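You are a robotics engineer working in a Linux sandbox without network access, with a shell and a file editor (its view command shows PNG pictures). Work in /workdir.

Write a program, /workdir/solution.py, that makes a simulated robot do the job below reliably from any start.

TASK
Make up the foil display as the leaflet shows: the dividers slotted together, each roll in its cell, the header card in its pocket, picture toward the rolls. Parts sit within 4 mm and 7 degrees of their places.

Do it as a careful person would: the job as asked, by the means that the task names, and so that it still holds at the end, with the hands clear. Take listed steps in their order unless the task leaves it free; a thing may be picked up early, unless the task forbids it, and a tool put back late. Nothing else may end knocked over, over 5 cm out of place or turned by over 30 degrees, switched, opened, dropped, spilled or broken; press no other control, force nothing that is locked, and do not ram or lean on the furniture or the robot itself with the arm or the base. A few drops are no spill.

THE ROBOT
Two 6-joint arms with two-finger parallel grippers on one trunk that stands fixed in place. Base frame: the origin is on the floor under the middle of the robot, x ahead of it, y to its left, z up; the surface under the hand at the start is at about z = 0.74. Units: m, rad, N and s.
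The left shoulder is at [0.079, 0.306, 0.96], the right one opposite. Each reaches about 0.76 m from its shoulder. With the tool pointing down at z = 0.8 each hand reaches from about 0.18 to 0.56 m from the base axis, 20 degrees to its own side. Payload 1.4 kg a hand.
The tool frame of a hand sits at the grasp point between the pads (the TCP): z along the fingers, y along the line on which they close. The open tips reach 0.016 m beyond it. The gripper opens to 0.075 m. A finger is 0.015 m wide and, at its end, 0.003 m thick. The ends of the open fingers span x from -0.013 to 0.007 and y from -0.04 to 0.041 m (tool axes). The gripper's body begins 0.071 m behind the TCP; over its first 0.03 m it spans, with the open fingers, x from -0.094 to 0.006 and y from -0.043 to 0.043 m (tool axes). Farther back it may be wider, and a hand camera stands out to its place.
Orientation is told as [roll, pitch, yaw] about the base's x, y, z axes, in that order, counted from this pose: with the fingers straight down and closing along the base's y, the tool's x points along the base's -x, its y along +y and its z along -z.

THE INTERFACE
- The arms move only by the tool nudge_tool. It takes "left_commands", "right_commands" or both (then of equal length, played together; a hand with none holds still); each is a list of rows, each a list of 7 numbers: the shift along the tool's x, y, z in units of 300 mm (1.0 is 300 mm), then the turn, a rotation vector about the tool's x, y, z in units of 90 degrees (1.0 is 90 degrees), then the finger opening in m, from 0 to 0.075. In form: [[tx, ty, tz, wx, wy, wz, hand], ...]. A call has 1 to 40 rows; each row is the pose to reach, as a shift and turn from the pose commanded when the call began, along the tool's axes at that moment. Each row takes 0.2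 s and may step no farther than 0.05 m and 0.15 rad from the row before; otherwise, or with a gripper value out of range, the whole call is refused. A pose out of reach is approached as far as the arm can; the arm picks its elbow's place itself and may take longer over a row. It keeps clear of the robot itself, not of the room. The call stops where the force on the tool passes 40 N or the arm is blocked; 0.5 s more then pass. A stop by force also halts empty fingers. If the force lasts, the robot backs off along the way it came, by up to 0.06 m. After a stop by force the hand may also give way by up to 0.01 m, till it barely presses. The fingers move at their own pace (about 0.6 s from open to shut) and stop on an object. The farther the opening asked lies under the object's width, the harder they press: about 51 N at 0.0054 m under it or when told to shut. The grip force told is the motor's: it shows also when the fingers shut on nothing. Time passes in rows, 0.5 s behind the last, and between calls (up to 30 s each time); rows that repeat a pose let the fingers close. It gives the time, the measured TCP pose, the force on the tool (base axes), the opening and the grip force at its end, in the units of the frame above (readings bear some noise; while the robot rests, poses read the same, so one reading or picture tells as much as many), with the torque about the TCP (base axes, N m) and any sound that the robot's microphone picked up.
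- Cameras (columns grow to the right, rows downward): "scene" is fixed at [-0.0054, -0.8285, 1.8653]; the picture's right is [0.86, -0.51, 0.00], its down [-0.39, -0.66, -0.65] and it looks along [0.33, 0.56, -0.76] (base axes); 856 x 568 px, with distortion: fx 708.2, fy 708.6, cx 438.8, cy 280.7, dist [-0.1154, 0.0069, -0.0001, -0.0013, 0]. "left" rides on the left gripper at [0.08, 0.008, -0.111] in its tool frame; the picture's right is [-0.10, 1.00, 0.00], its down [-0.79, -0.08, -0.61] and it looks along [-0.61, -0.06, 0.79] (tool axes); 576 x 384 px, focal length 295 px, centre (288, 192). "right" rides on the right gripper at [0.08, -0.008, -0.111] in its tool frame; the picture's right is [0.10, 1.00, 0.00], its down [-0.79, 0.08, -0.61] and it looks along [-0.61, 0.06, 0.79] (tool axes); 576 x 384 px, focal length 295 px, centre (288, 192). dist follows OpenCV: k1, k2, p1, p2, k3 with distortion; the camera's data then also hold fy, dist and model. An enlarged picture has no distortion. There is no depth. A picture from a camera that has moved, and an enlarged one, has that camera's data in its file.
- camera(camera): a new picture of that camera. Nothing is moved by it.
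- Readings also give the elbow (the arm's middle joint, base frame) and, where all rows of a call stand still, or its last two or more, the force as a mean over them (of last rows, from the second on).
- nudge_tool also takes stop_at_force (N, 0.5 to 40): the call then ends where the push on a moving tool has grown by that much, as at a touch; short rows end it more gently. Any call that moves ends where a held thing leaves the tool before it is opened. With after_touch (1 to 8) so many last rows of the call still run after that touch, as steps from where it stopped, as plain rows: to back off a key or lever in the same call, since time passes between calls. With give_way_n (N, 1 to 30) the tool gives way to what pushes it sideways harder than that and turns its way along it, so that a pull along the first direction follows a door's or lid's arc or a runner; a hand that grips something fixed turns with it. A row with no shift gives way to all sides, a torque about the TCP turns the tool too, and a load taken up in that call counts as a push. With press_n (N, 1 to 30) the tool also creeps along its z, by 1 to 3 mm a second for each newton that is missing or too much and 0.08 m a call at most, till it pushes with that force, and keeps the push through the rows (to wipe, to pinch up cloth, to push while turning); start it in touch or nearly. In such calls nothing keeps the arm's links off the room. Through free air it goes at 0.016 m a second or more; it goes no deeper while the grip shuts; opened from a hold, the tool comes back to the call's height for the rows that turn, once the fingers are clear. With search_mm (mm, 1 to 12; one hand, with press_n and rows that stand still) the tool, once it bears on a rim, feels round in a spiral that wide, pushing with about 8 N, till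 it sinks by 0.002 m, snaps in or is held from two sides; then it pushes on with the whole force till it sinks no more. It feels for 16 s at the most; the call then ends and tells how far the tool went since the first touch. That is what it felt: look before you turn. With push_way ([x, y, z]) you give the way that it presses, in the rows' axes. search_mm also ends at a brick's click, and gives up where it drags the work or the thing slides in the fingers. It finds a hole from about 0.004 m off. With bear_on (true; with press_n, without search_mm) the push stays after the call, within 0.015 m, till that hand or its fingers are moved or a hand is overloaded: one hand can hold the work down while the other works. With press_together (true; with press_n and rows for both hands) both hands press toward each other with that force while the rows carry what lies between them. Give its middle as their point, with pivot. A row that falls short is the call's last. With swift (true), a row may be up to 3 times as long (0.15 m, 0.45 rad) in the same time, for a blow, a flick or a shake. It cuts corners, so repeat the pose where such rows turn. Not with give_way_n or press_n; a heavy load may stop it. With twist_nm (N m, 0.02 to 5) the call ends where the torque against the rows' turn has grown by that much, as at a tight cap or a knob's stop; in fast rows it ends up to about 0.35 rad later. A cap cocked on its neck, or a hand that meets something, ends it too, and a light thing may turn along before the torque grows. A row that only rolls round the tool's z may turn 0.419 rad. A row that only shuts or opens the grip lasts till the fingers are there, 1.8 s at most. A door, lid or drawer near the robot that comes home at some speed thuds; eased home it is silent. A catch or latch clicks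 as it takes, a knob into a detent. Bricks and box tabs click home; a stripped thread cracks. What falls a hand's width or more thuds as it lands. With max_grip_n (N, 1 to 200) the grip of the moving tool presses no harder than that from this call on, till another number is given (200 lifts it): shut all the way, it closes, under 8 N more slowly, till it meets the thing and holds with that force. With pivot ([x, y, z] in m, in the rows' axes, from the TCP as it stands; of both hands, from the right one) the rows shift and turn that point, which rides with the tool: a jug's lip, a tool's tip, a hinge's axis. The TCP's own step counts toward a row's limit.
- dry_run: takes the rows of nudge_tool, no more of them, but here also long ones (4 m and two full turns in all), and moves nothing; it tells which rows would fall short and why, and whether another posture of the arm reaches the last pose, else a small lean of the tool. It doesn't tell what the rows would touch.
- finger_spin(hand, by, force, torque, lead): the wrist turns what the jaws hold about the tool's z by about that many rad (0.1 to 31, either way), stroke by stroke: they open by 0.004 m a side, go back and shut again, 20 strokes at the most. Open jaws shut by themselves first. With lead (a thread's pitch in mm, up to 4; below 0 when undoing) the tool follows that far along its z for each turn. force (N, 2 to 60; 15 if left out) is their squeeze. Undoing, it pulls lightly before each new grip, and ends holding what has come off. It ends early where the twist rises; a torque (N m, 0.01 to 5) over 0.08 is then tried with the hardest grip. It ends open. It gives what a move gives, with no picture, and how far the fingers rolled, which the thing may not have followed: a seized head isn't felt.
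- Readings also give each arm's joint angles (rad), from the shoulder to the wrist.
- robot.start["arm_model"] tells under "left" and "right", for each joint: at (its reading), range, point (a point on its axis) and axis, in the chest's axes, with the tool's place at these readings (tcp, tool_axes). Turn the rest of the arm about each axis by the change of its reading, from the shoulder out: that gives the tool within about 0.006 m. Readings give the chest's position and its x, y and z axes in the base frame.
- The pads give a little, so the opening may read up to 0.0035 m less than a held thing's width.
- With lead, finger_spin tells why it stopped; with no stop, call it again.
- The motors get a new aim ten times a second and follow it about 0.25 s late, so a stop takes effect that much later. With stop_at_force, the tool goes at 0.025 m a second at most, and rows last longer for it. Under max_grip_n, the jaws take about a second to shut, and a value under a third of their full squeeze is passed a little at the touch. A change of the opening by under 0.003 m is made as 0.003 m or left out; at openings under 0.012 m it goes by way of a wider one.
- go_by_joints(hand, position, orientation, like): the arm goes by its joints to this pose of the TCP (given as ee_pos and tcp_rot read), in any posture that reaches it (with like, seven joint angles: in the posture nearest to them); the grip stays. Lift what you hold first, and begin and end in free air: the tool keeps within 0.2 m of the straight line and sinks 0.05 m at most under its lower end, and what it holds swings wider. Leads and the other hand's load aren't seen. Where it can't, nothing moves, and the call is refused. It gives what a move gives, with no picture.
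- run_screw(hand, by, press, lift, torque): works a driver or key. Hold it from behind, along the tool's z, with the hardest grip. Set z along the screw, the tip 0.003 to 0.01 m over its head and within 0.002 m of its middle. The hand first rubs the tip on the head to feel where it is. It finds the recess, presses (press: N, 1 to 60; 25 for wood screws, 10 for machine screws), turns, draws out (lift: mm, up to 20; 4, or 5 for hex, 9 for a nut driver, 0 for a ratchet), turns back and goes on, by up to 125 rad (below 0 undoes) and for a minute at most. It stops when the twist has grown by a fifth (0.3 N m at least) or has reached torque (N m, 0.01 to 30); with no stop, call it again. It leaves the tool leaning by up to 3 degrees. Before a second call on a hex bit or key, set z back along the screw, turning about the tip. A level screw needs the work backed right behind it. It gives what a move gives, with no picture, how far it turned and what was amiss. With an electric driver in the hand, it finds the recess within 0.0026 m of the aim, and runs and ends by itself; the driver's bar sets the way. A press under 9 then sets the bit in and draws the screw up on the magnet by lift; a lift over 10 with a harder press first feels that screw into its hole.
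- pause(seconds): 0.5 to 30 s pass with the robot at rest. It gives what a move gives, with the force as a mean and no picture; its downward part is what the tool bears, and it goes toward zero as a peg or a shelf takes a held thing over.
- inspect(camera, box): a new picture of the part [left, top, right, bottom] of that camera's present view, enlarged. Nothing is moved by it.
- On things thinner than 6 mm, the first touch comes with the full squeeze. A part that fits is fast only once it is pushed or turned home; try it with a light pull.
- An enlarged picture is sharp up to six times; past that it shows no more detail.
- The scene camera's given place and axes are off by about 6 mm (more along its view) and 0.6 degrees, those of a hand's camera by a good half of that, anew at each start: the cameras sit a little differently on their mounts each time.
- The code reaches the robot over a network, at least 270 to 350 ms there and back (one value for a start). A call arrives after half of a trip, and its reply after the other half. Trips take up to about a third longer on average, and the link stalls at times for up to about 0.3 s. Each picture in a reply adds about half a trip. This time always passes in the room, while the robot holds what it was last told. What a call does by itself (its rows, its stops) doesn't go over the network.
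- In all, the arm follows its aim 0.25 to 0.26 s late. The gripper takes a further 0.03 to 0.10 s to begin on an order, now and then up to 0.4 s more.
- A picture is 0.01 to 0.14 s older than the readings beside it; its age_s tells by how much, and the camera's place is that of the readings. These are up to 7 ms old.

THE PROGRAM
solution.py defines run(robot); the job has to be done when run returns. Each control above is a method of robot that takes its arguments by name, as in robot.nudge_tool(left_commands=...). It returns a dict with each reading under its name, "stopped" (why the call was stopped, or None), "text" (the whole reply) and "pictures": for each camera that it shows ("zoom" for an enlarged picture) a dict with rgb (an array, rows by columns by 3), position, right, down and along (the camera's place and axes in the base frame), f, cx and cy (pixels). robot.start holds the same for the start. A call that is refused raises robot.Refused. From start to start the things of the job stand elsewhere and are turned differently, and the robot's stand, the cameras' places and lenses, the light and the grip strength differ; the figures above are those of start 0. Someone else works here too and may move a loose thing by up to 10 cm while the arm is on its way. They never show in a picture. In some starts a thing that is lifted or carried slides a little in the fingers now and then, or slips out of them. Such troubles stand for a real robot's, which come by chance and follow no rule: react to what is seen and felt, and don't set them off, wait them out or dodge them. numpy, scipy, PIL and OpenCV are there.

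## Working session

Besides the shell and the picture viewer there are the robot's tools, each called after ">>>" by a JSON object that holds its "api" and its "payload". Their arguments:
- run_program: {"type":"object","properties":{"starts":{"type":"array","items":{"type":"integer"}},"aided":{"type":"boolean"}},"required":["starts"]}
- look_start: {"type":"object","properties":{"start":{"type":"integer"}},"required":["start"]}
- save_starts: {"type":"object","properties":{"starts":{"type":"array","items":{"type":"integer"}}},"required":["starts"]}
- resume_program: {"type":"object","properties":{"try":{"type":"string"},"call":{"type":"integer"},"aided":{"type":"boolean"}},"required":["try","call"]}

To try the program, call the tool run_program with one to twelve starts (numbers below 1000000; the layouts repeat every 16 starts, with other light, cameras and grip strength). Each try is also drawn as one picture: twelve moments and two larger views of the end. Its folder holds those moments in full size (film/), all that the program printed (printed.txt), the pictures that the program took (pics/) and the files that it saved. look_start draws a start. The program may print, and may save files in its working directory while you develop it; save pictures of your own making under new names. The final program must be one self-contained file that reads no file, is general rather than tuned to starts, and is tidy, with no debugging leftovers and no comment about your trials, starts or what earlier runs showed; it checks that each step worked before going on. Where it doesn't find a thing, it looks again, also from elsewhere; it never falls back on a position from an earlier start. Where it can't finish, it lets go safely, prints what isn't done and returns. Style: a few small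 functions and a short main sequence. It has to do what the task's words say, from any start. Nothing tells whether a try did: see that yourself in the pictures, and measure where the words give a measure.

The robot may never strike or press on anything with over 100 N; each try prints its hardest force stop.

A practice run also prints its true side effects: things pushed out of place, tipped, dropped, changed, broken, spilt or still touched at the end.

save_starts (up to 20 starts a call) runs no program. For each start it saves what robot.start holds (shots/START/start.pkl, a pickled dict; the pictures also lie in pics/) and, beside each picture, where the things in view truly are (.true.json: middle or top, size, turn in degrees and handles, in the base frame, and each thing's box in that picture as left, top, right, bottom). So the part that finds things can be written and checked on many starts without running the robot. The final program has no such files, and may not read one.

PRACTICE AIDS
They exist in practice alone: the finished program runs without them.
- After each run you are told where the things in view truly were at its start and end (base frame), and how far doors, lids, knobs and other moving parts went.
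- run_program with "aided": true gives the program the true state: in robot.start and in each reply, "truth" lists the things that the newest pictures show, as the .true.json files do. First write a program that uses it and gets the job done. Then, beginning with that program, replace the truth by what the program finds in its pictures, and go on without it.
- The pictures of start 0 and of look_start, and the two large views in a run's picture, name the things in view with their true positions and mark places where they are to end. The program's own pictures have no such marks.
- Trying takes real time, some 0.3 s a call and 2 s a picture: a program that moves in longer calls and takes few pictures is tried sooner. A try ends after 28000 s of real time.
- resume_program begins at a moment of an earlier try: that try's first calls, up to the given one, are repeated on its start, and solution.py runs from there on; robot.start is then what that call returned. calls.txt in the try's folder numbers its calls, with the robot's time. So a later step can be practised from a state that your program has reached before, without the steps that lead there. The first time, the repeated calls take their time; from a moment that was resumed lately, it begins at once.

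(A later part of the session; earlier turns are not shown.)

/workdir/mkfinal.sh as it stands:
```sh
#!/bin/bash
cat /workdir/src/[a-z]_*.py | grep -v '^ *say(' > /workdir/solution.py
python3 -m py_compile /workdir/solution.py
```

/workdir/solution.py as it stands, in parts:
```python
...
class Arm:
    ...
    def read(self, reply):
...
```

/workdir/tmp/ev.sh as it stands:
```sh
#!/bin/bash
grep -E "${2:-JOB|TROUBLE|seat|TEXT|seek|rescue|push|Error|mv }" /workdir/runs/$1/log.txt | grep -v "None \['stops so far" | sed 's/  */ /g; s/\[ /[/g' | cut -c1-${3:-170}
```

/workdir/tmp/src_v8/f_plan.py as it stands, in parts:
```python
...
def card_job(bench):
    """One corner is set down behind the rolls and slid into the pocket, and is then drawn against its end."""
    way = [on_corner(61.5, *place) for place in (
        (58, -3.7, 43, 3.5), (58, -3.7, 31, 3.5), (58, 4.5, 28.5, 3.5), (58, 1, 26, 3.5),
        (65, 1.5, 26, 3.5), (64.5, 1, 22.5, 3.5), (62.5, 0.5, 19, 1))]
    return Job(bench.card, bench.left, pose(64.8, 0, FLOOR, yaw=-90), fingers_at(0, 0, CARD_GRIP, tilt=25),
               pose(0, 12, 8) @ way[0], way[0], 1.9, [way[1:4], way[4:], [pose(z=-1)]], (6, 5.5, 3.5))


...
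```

>>> {"api": "resume_program", "payload": {"try": "051_start54", "call": 664, "aided": true}}

```text
start 54: the program ran to its end; ended at 2132 s after 309 calls; force stops 0; side effects: display header is still touched; picture: runs/055_start54/film.png
truly, at the start (base frame, m): display box middle [0.436, 0.02, 0.762], turned -124.0 degrees; slotted divider middle [0.391, 0.29, 0.766], turned -93.0 degrees; slotted divider middle [0.436, 0.287, 0.766], turned -93.0 degrees; slotted divider middle [0.481, 0.285, 0.766], turned -93.0 degrees; slotted divider middle [0.526, 0.282, 0.766], turned -93.0 degrees; header card middle [0.568, 0.28, 0.821], turned -93.0 degrees; gold foil roll middle [0.455, -0.321, 0.772], turned -66.0 degrees; silver foil roll middle [0.292, -0.115, 0.772], turned -105.0 degrees; orange foil roll middle [0.55, -0.245, 0.772], turned -89.0 degrees; red foil roll middle [0.302, -0.19, 0.772], turned -59.0 degrees; pink foil roll middle [0.571, -0.179, 0.772], turned -100.0 degrees; purple foil roll middle [0.385, -0.136, 0.772], turned -68.0 degrees; blue foil roll middle [0.35, -0.255, 0.772], turned -79.0 degrees; green foil roll middle [0.567, -0.316, 0.772], turned -102.0 degrees; black foil roll middle [0.481, -0.184, 0.772], turned -116.0 degrees; slotted rest middle [0.481, 0.285, 0.749], turned -93.0 degrees
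truly, at the end (base frame, m): display box middle [0.412, 0.043, 0.762], turned -97.0 degrees; slotted divider middle [0.429, 0.04, 0.764], turned -97.0 degrees; slotted divider middle [0.387, 0.046, 0.764], turned -97.0 degrees; slotted divider middle [0.406, 0.022, 0.764], turned -9.0 degrees; slotted divider middle [0.41, 0.064, 0.764], turned -7.0 degrees; header card middle [0.485, 0.034, 0.89], turned -97.0 degrees; gold foil roll middle [0.457, 0.082, 0.776], turned -22.0 degrees; silver foil roll middle [0.451, 0.038, 0.776], turned -116.0 degrees; orange foil roll middle [0.446, -0.005, 0.776], turned -49.0 degrees; red foil roll middle [0.414, 0.086, 0.776], turned -65.0 degrees; pink foil roll middle [0.409, 0.044, 0.776], turned -75.0 degrees; purple foil roll middle [0.404, 0.0, 0.776], turned -48.0 degrees; blue foil roll middle [0.373, 0.09, 0.776], turned -56.0 degrees; green foil roll middle [0.366, 0.05, 0.776], turned -63.0 degrees; black foil roll middle [0.359, 0.006, 0.776], turned -96.0 degrees; leaflet middle [0.747, -0.046, 0.873], turned -79.0 degrees
```

```bash
cd /workdir; r=$(ls runs | tail -1); tmp/ev.sh $r "ROUND|lead.* (36|30|20|-1) |STUCK|TROUBLE|TEXT|Error|post" 130
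```

```text
[676] post header ca [372.3 -148.7 1002.1] dist 428 turn 0 [40]
[679] post header ca [221.8 -36.7 1002.1] dist 428 turn 15 [0, 0, 40]
[683] ROUND 0
[718] lead header card 36 [3. -2.7 1.1 -0.3 -0.3 -0.1] grip [-0.5 0.4 6.3 -0.5 0.2 -0.3] F -0.5
[723] lead header card 30 [0.7 -1.3 0. -0.6 -0.2 -0.2] grip [-0.7 0.2 5.8 -0.4 0.3 -0.3] F 4.0
[728] lead header card 20 [-2.5 -0. -4.1 -0.1 0.9 0.3] grip [-1.3 -0.2 5.2 -0.6 0.7 -0.4] F -0.9
[733] lead header card -1 [-0.4 0.5 1.6 0.1 0.1 0.2] grip [-1.3 0.7 4.5 -0.4 0.6 -0.2] F -0.5
[735] ROUND 1
[765] lead header card 36 [4.5 -3. 4.9 -0.1 -0.6 0.1] grip [-0.7 -0.7 6. -0.5 0.6 -0.3] F 0.2
[765] STUCK [-1.5 -2.4 2.1]
[796] lead header card 36 [1.9 -3. 2.7 -0.1 0.2 -0. ] grip [-0.4 -1. 6.1 -0.6 0.6 -0.5] F 0.2
[801] lead header card 30 [-1.2 -1.6 -0.1 -0.4 -0. 0. ] grip [-0.6 -1.1 6.2 -0.4 0.6 -0.6] F 2.9
[806] lead header card 20 [-2. -0.5 -3.9 -0.4 0.6 0.4] grip [-0.7 -1.5 6.2 -0.6 0.9 -0.8] F -1.1
[811] lead header card -1 [-1.4 0.6 1.1 0.1 0.4 0.2] grip [-2. -0.5 4.9 -0.3 1. -0.7] F 1.7
[813] ROUND 2
[848] lead header card 36 [1. -2.6 4.3 -0.6 -0.4 -0.3] grip [-0.6 -1.8 6.2 -0.5 0.9 -0.8] F -0.8
[853] lead header card 36 [1.2 -2.7 -1.3 -0.6 -0.3 -0.2] grip [-0.9 -2.1 5.9 -0.5 1. -0.7] F -0.6
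[858] lead header card 30 [-1.5 -1.3 0.2 -0.3 -0.3 -0.2] grip [0.1 -2.8 5.3 -0.6 0.8 -0.9] F 1.0
[863] lead header card 20 [-2. -0.2 -3.8 -0. 1.2 0.3] grip [-0.5 -3.1 4.8 -0.7 1. -1.1] F -0.8
[868] lead header card -1 [-1.5 0.5 1.3 0.5 0.3 0.2] grip [-2.2 -2.5 4.4 -0.6 1.1 -1. ] F -0.3
[870] ROUND 3
[905] lead header card 36 [0.4 -1.6 4.5 0.5 0.4 0.2] grip [-3.7 3.3 5.9 1. 2.1 -0.5] F 0.2
[910] lead header card 36 [3.6 -2.7 -3.1 -0.8 -1. -0.3] grip [-1.4 -2.8 5.8 -0.3 0.9 -0.8] F 0.2
[915] lead header card 30 [-0.1 -1.5 0.7 -0.8 -0.5 -0.2] grip [-0.6 -3.4 5.9 -0.2 1.1 -0.6] F 3.0
[920] lead header card 20 [-0.2 -0.9 1.9 -0.8 2.9 -0.1] grip [-6.4 -6. 4.5 -1.5 4.7 -1.1] F 7.5
[925] lead header card 20 [1.4 -2. 0.6 -0.8 1.9 -0.1] grip [-11.9 -6.6 4.6 -2.3 7.2 -0.9] F 5.0
[930] lead header card -1 [3.1 -1.9 13.8 -0. -0.5 -0.1] grip [-10.1 -4.1 6.4 -1.9 6.8 -1.3] F 28.7
[930] STUCK [-2.9 -3.4 10.9]
[956] lead header card 36 [2.3 -3.3 2.9 -0.5 -0.4 -0.1] grip [-19.4 -8.7 8. -1. 14.3 -2. ] F -0.8
[961] lead header card 30 [-0.4 -1.9 0.1 -0.6 -0.5 -0.1] grip [-20.1 -8.7 7.6 -0.9 14.4 -1.9] F 0.0
[966] lead header card 20 [-2.3 -0.1 -4.3 -0. 0.9 -0. ] grip [-20.2 -9. 7.3 -1.1 14.4 -2.1] F -1.9
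[971] lead header card -1 [0.2 -0.1 1.8 0.2 0.1 0.1] grip [-20.1 -9.2 7.9 -1.2 14.3 -2.2] F -0.5
```

```bash
cd /workdir; sed -i 's/(65, 1.5, 26, 3.5), (64.5, 1, 22.5, 3.5), (62.5, 0.5, 19, 1))\]/(67, 1.5, 27, 3.5), (66, 1, 22.5, 3.5), (63.5, 0.5, 19, 1))]/' src/f_plan.py; grep -n "67, 1.5" src/f_plan.py; for r in runs/04[457]_start* runs/051*; do grep -B6 STUCK $r/log.txt | grep "lead\|STUCK" | awk -v r=$(basename $r) '/lead/{l=$0} /STUCK/{gsub(/ +/," ",l); gsub(/\[ /,"[",l); if (l !~ /header/) print r,l}'; done | cut -c1-140; cat runs/04[457]_start*/log.txt runs/051*/log.txt | grep -c "seat div"
```

```text
121:        (67, 1.5, 27, 3.5), (66, 1, 22.5, 3.5), (63.5, 0.5, 19, 1))]
044_start30 [292] lead silver roll 21 [3.3 0.4 6.5 0.1 -1. -0. ] grip [-5.2 0.4 3.5 0.1 0.2 0. ] F 12.9
044_start35 [238] lead divider 4 10 [0.4 -2.9 9.4 -0.8 -0.1 -0.1] grip [-1.3 -0.4 0.9 -0.1 -0. -0. ] F 14.8
044_start42 [159] lead divider 3 22 [1. -4.2 14.3 -0.6 11. 0. ] grip [-5.3 -0.4 4.8 -0.6 12.6 -0.1] F 13.6
044_start42 [266] lead silver roll 30 [1.5 0.4 10. 0.1 -1.2 0.1] grip [-1. 0.6 1.2 0.5 -0.1 0. ] F 13.6
044_start42 [320] lead orange roll 30 [2.8 1.8 9.4 -0.3 -1.1 -0.6] grip [-1.8 0.4 2.9 0.3 0.8 0. ] F 15.1
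045_start48 [514] lead black roll 30 [1.6 1.5 9.2 0.9 -1.1 -0.3] grip [-3.1 0.3 3. 0.4 0.2 0. ] F 19.6
045_start49 [149] lead divider 3 22 [2.1 1.2 5.9 0.3 -3. 0.5] grip [-0.2 -0.3 1.6 -0.2 -0.8 0. ] F 8.3
045_start49 [165] lead divider 3 10 [0.1 -3.6 10.2 -1. -0.1 -0.1] grip [-0.9 -1.1 2.5 -0.6 -1.1 -0.5] F 12.7
045_start49 [178] lead divider 3 10 [-0.3 -4.3 10.4 -0.9 -0.1 -0.2] grip [-1.2 -1.5 2.9 -0.5 -1.5 -0.8] F 13.1
045_start54 [523] lead black roll 30 [3.8 3. 9.2 1.2 -0.3 0.1] grip [-1.7 0.7 -0.5 0.4 0.7 0. ] F 18.7
045_start55 [212] lead divider 4 10 [0.9 -1.8 8.9 0.2 -0.7 -1.2] grip [-0.6 -0.2 1.6 -0.2 -0.4 -0.2] F 16.2
045_start55 [273] lead gold roll 21 [10.6 1.2 11.1 0.9 -2.2 0.3] grip [-2.1 0.3 0.3 0.2 -0. 0. ] F 7.9
045_start55 [347] lead orange roll 30 [3.6 2.5 9.5 0.2 -1.6 0.2] grip [-0.5 0.1 0.8 -0. -1. 0. ] F 11.7
045_start55 [587] lead black roll 30 [3.1 2.9 9.5 1. -0.8 0.3] grip [-0.2 0.2 1. -0.1 -0.3 0. ] F 14.5
045_start56 [227] lead gold roll 30 [0.6 -0.1 8.8 0.5 4.8 -0. ] grip [-6.7 0.4 0.9 0.2 6.7 0.1] F 10.2
045_start56 [275] lead silver roll 30 [3.7 2.8 10. 0.3 -1.1 -0.1] grip [-5.5 0.2 -11.7 0. 1.4 0. ] F 14.7
045_start59 [206] lead divider 4 10 [0.4 -2.5 9.3 -0.1 -0.9 -0.1] grip [-1.5 -0.6 -7.1 -0.3 -1.4 -0. ] F 17.9
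045_start59 [386] lead pink roll 30 [8.3 -1.1 9.8 0.2 -2.5 0.7] grip [-4.2 -0.1 2.3 -0. 3.3 -0. ] F 9.1
045_start60 [310] lead silver roll 30 [2.8 2.9 9.6 -0. -0.8 0.1] grip [-0.8 0.3 -1.2 0.2 0.5 0. ] F 11.7
045_start62 [301] lead silver roll 21 [3.8 -2.3 10.5 -0.5 -1.1 -0.1] grip [-6.1 -0.1 2.8 -0.6 1.9 0. ] F 9.2
045_start63 [519] lead black roll 30 [3.7 1.5 9.2 1.3 -0.8 0.3] grip [-0.9 0.6 1.5 0.7 0.5 -0. ] F 18.5
047_start48 [455] lead purple roll 30 [3.1 -2.7 9.2 -0.4 -0.7 0.1] grip [-1.8 0. 0.7 -0.1 0.2 0. ] F 12.8
047_start48 [499] lead blue roll 30 [5. -1.5 8.2 -1. -2.4 0.7] grip [6.3 -0.4 5.1 -0.7 -8.9 -0. ] F 24.7
047_start48 [577] lead black roll 30 [2.8 2.6 8.9 0.6 -2. 0.3] grip [0.1 0.2 2.5 0.2 -0.8 0. ] F 20.1
047_start59 [313] lead silver roll 30 [3.4 0.9 8.9 -0.1 -1.8 -0.1] grip [-2.6 0.2 1. 0.1 0.8 0. ] F 9.6
047_start62 [138] lead divider 1 10 [0.8 0.1 11.5 0.5 -2.1 -0.2] grip [1.7 -0.4 -2.5 -0.5 -0. -0. ] F -0.1
047_start62 [158] lead divider 1 10 [0.5 0.1 11.3 0.6 -1.6 -0.3] grip [1.7 -0.3 -2.6 -0.7 0.1 0.1] F -0.2
047_start62 [171] lead divider 1 10 [0.3 -0.3 6.4 -0.1 -1.1 0.2] grip [1.7 -0.4 -2.6 -1.1 0.1 -0.1] F 0.4
047_start62 [257] lead divider 2 22 [0.9 2.2 2.9 0.7 -3.6 1.9] grip [0.5 -0.1 0.7 -0.7 -2.9 0.4] F 10.1
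047_start62 [271] lead divider 2 10 [0.9 0.1 11.5 0.4 -1.6 -0.2] grip [0.7 -0.3 0.8 -0.4 -3.4 0.1] F 0.2
047_start62 [285] lead divider 2 10 [0.8 0.1 4.4 -0. -1. -0. ] grip [0.7 -0.4 0.6 -0.5 -3.4 0.1] F 0.5
047_start73 [153] lead divider 1 22 [-15.6 12.5 17.7 4.6 3.9 0.1] grip [6.9 -0.2 1.9 -0.7 -0.3 0.1] F 5.9
047_start73 [188] lead divider 1 10 [1.1 -1.2 3.1 -2.5 -2.4 -0.1] grip [4.9 -0.6 2.2 -1.7 2.6 -0. ] F -0.7
047_start73 [209] lead divider 1 10 [0.2 0.2 4.5 -0.4 -0.4 -0.1] grip [3.9 -0.3 4.1 -1.6 5.2 0.1] F 0.5
047_start78 [147] lead divider 1 22 [1.2 0.7 2.5 0.3 -1.8 -0. ] grip [0.4 -0.5 -0.1 -0.7 -0.3 -0.2] F 0.3
047_start78 [164] lead divider 1 10 [0.8 0.3 12. 0.4 -2.7 -0.3] grip [0.2 -0.5 -0.1 -0.9 -0.2 -0.1] F 0.3
047_start78 [181] lead divider 1 10 [1.5 0.6 11.3 0.7 -2.5 -0.1] grip [0.4 -0.5 -0. -0.8 -0.3 -0.1] F -1.3
051_start57 [299] lead divider 3 10 [0.7 2.7 9.7 0.9 -0.4 0.3] grip [2.9 -0.6 4.1 -0.2 -0.6 -0.2] F 20.7
051_start62 [350] lead orange roll 30 [11.7 0.6 9.6 0.3 -2.8 -0.9] grip [-3.2 0.4 2.5 0.8 0.7 -0. ] F 4.4
051_start62 [609] lead black roll 30 [3.5 -2.8 9.7 -0.6 -0.3 0.1] grip [-2.1 -0.4 0.6 -0.9 -0.3 0. ] F 15.6
051_start78 [336] lead gold roll 21 [10.6 1. 8.9 -0.1 -3. 0. ] grip [-10.1 0.3 1.1 -0.3 11.6 0.1] F 8.5
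051_start78 [413] lead silver roll 30 [3.3 1.8 10.1 -0.5 -2.4 -0.4] grip [-5.8 0.4 3.3 0.1 0.5 0. ] F 9.5
124
```

```bash
cd /workdir; cat src/c_search.py; ./mkfinal.sh; wc solution.py; awk 'length>120{print FILENAME": "FNR}' solution.py; grep -n "_STATE\|truth\|say(\|open(\|pickle" solution.py; python3 - <<'E'
import ast,collections
src=open('/workdir/solution.py').read();t=ast.parse(src)
names=collections.Counter()
for n in ast.walk(t):
    if isinstance(n,ast.Name): names[n.id]+=1
    if isinstance(n,ast.Attribute): names[n.attr]+=1
for n in ast.walk(t):
    if isinstance(n,(ast.FunctionDef,ast.ClassDef)):
        if names[n.name]==0 and not n.name.startswith('__'): print('unused',n.name)
        if isinstance(n,ast.FunctionDef):
            if n.end_lineno-n.lineno>26: print('long',n.name,n.end_lineno-n.lineno)
            st=collections.Counter(x.id for x in ast.walk(n) if isinstance(x,ast.Name) and isinstance(x.ctx,ast.Store))
            ld={x.id for x in ast.walk(n) if isinstance(x,ast.Name) and isinstance(x.ctx,ast.Load)}
            for k in list(st)+[a.arg for a in n.args.args]:
                if k not in ld and k not in('_','self'): print('unused local',n.name,k)
for n in t.body:
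    if isinstance(n,ast.Assign):
        for x in ast.walk(n.targets[0]):
            if isinstance(x,ast.Name) and names[x.id]<2: print('unused const',x.id)
print(sum(isinstance(n,ast.FunctionDef) for n in ast.walk(t)))
E
```

```text
def plan_view(view, area, height, grain):
    """The picture laid out on a level plane: the plane's points, their features and what is in sight."""
    xs, ys = np.arange(*area[:2], grain), np.arange(*area[2:], grain)
    points = np.stack(np.meshgrid(xs, ys, [height], indexing="ij"), -1)[:, :, 0]
    pixels = view.pixels(apply(inv(view.camera), points))
    return points, sample(view.features, pixels)[..., :3], sample(view.free, pixels) > 0.99


def balance(view):
    """What the light and the camera add to the log colours, judged by the mat."""
    log = view.features[::4, ::4, :3][view.free[::4, ::4] > 0]
    mat = log[(np.abs(log[:, 1] - log[:, 0] - 0.25) < 0.22) & (np.abs(log[:, 2] - log[:, 1] + 0.2) < 0.25)]
    return np.median(mat, axis=0) - LOOKS[0, 0, :3] if len(mat) else np.zeros(3)


def unlikeness(log, looks):
    """How far log colours are from a paint's; brightness counts for little."""
    gap = log - looks[..., :3]
    grey = gap.mean(-1, keepdims=True)
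    return norm(gap - 0.85 * grey, axis=-1)


def search(view, group, area, headings):
    """The pose within area (x0, x1, y0, y1) at which the group's colours best match the picture."""
    points, log, in_sight = plan_view(view, np.add(area, [-150, 150, -150, 150]), TABLE + 20, 4)
    wanted = np.union1d(range(4), [body.paint[0] for body, _ in group])
    gaps = unlikeness(log[:, :, None, None] - balance(view), LOOKS[wanted]).min(3)
    votes = np.where(gaps.min(2) < 0.35, wanted[gaps.argmin(2)], -1)
    maps = {paint: np.float32(np.where(in_sight, votes == paint, 0.3)) for paint in wanted}
    patch = points[:75, :75] - points[37, 37] * [1, 1, 0]

    def best_at(heading, x, y):
        scene = [(body, pose(x, y, TABLE, heading) @ at) for body, at in group]
        rays = apply(inv(view.camera), patch + [x, y, 0]).reshape(-1, 3)
        paints = render(view.camera, rays, scene)[1].reshape(75, 75)
        around = cv2.dilate(np.uint8(paints > 0), np.ones((9, 9))) > 0
        masks = {paint: np.float32(around & (paints == paint)) for paint in np.intersect1d(paints[around], wanted)}
        scores = [cv2.matchTemplate(maps[paint], mask / mask.sum(), cv2.TM_CCORR) for paint, mask in masks.items()]
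        score = np.average(scores, 0, [np.sqrt(mask.sum()) for mask in masks.values()])
        row, column = np.unravel_index(score.argmax(), score.shape)
        return score.max(), heading, *points[row + 37, column + 37, :2]

    score, heading, x, y = max(best_at(heading, np.mean(area[:2]), np.mean(area[2:])) for heading in headings)
    for step in (8, 3):
        score, heading, x, y = max(best_at(heading + turn, x, y) for turn in (-step, 0, step))
    return pose(x, y, TABLE, heading), score


def spot_rolls(view, area):
    """For each colour, how well the likeliest roll top within area matches, and that roll's pose."""
    points, log, in_sight = plan_view(view, area, TABLE + 64, 2)
    log, radius = log - balance(view), 2 * np.hypot(*np.mgrid[-9:10, -9:10])

    def around(image, inner, outer):
        ring = np.float32((radius >= inner) & (radius <= outer))
        return cv2.filter2D(np.float32(image), -1, ring / ring.sum())

    face, grey = around(log, 12.5, 16), np.log(np.exp(log).mean(2) + 20)
    rough = np.sqrt(np.abs(around(grey ** 2, 12.5, 16) - around(grey, 12.5, 16) ** 2))
    core = np.minimum(around(log[..., 0], 7.5, 9.5) - around(log[..., 0], 0, 5), 0.9)
    gaps = unlikeness(face[:, :, None], LOOKS[-9:, 0])
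    scores = (core - 3 * rough)[..., None] - gaps
    scores *= (gaps == gaps.min(2, keepdims=True)) & (around(in_sight, 0, 18) > 0.99)[..., None]
    scores, points = scores.reshape(-1, 9), points.reshape(-1, 3)
    return [(scores[best, colour], pose(*points[best, :2], TABLE)) for colour, best in enumerate(scores.argmax(0))]


def stray_colour(view, part, scene):
    """For each pixel, how much more it looks like the part than like what is known to be there."""
    pixels = np.stack(np.meshgrid(np.arange(1.5, 576, 4), np.arange(1.5, 384, 4)), -1)
    known = np.array([render(view.camera, rays, scene)[1] for rays in view.rays(pixels)])
    gaps = unlikeness(sample(view.features, pixels)[:, :, None, None, :3] - balance(view), LOOKS).min(3)
    rival = gaps[..., 0]
    for paint in np.unique(known):
        near = cv2.dilate(np.uint8(known == paint), np.ones((5, 5))) > 0
        rival = np.where(near, np.minimum(rival, gaps[..., paint]), rival)
    own = gaps[..., part.paint[:1] if part.is_round else part.paint].min(2)
    lead = np.clip((np.minimum(rival, 0.6) - own) / 0.12, -1.0 * (known == 0), 1)
    return cv2.resize(np.float32(lead), (576, 384)) * view.free


def stray_spots(view, colour):
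    """The places on the table, best first, where a patch of stray colour shows."""
    rays = view.rays(np.stack(np.meshgrid(np.arange(576), np.arange(384)), -1)) @ view.camera[:3, :3].T
    spots = view.camera[:3, 3] + rays * (TABLE + 25 - view.camera[2, 3]) / np.minimum(rays[..., 2:], -0.1)
    on_table = (np.abs(spots[..., :2] - [490, -40]) < [260, 480]).all(2)
    patch = np.maximum(colour, 0)
    score = (cv2.blur(patch, (21, 21)) - 1.2 * cv2.blur(patch, (121, 121))) * on_table
    for _ in range(2):
        best = spots.reshape(-1, 3)[score.argmax()]
        if score.max() > 0.25:
            yield best
        score = score * (norm(spots - best, axis=2) > 80)


def covered(view, colour, points):
    """For each cloud of points, about how much stray colour its outline takes in, less the other colour."""
    pixels = view.pixels(apply(inv(view.camera), points))
    spread = pixels - pixels.mean(1, keepdims=True)
    return sample(colour, pixels).mean(1) * np.linalg.det(spread.transpose(0, 2, 1) @ spread) ** 0.35


def stray_poses(views, colours, part, spot):
    """Poses near the spot at which the part's bulk fills the stray colour in all of the views."""
    random = np.random.default_rng(0)
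    bulk = random.uniform(part.corners[0], part.corners[-1], (200, 3)) - part.middle
    bulk = bulk[norm(bulk[:, :2], axis=1) < part.high[0, 0]] if part.is_round else bulk
    places, turns = spot + random.normal(0, 22, (4000, 3)), Rotation.random(4000, random_state=0)
    for spread in 12 * 0.75 ** np.arange(9):
        points = bulk @ turns.as_matrix().transpose(0, 2, 1) + places[:, None]
        score = sum(covered(view, colour, points) for view, colour in zip(views, colours))
        sunk = np.maximum(TABLE - 2 - points[..., 2].min(1), 0)
        best = np.argsort(0.05 * sunk * np.abs(score) - score)[:60]
        poses = [rigid(turns[index].as_matrix(), places[index]) @ pose(*-part.middle) for index in best[::15]]
        places = places[best.repeat(25)] + random.normal(0, spread, (1500, 3))
        turns = Rotation.from_rotvec(random.normal(0, 2 * spread, (1500, 3)), degrees=True) * turns[best.repeat(25)]
    return poses
 1572  9600 76566 solution.py
long visible_edges 27
long fit_edges 33
long take_stock 27
unused run
148
```

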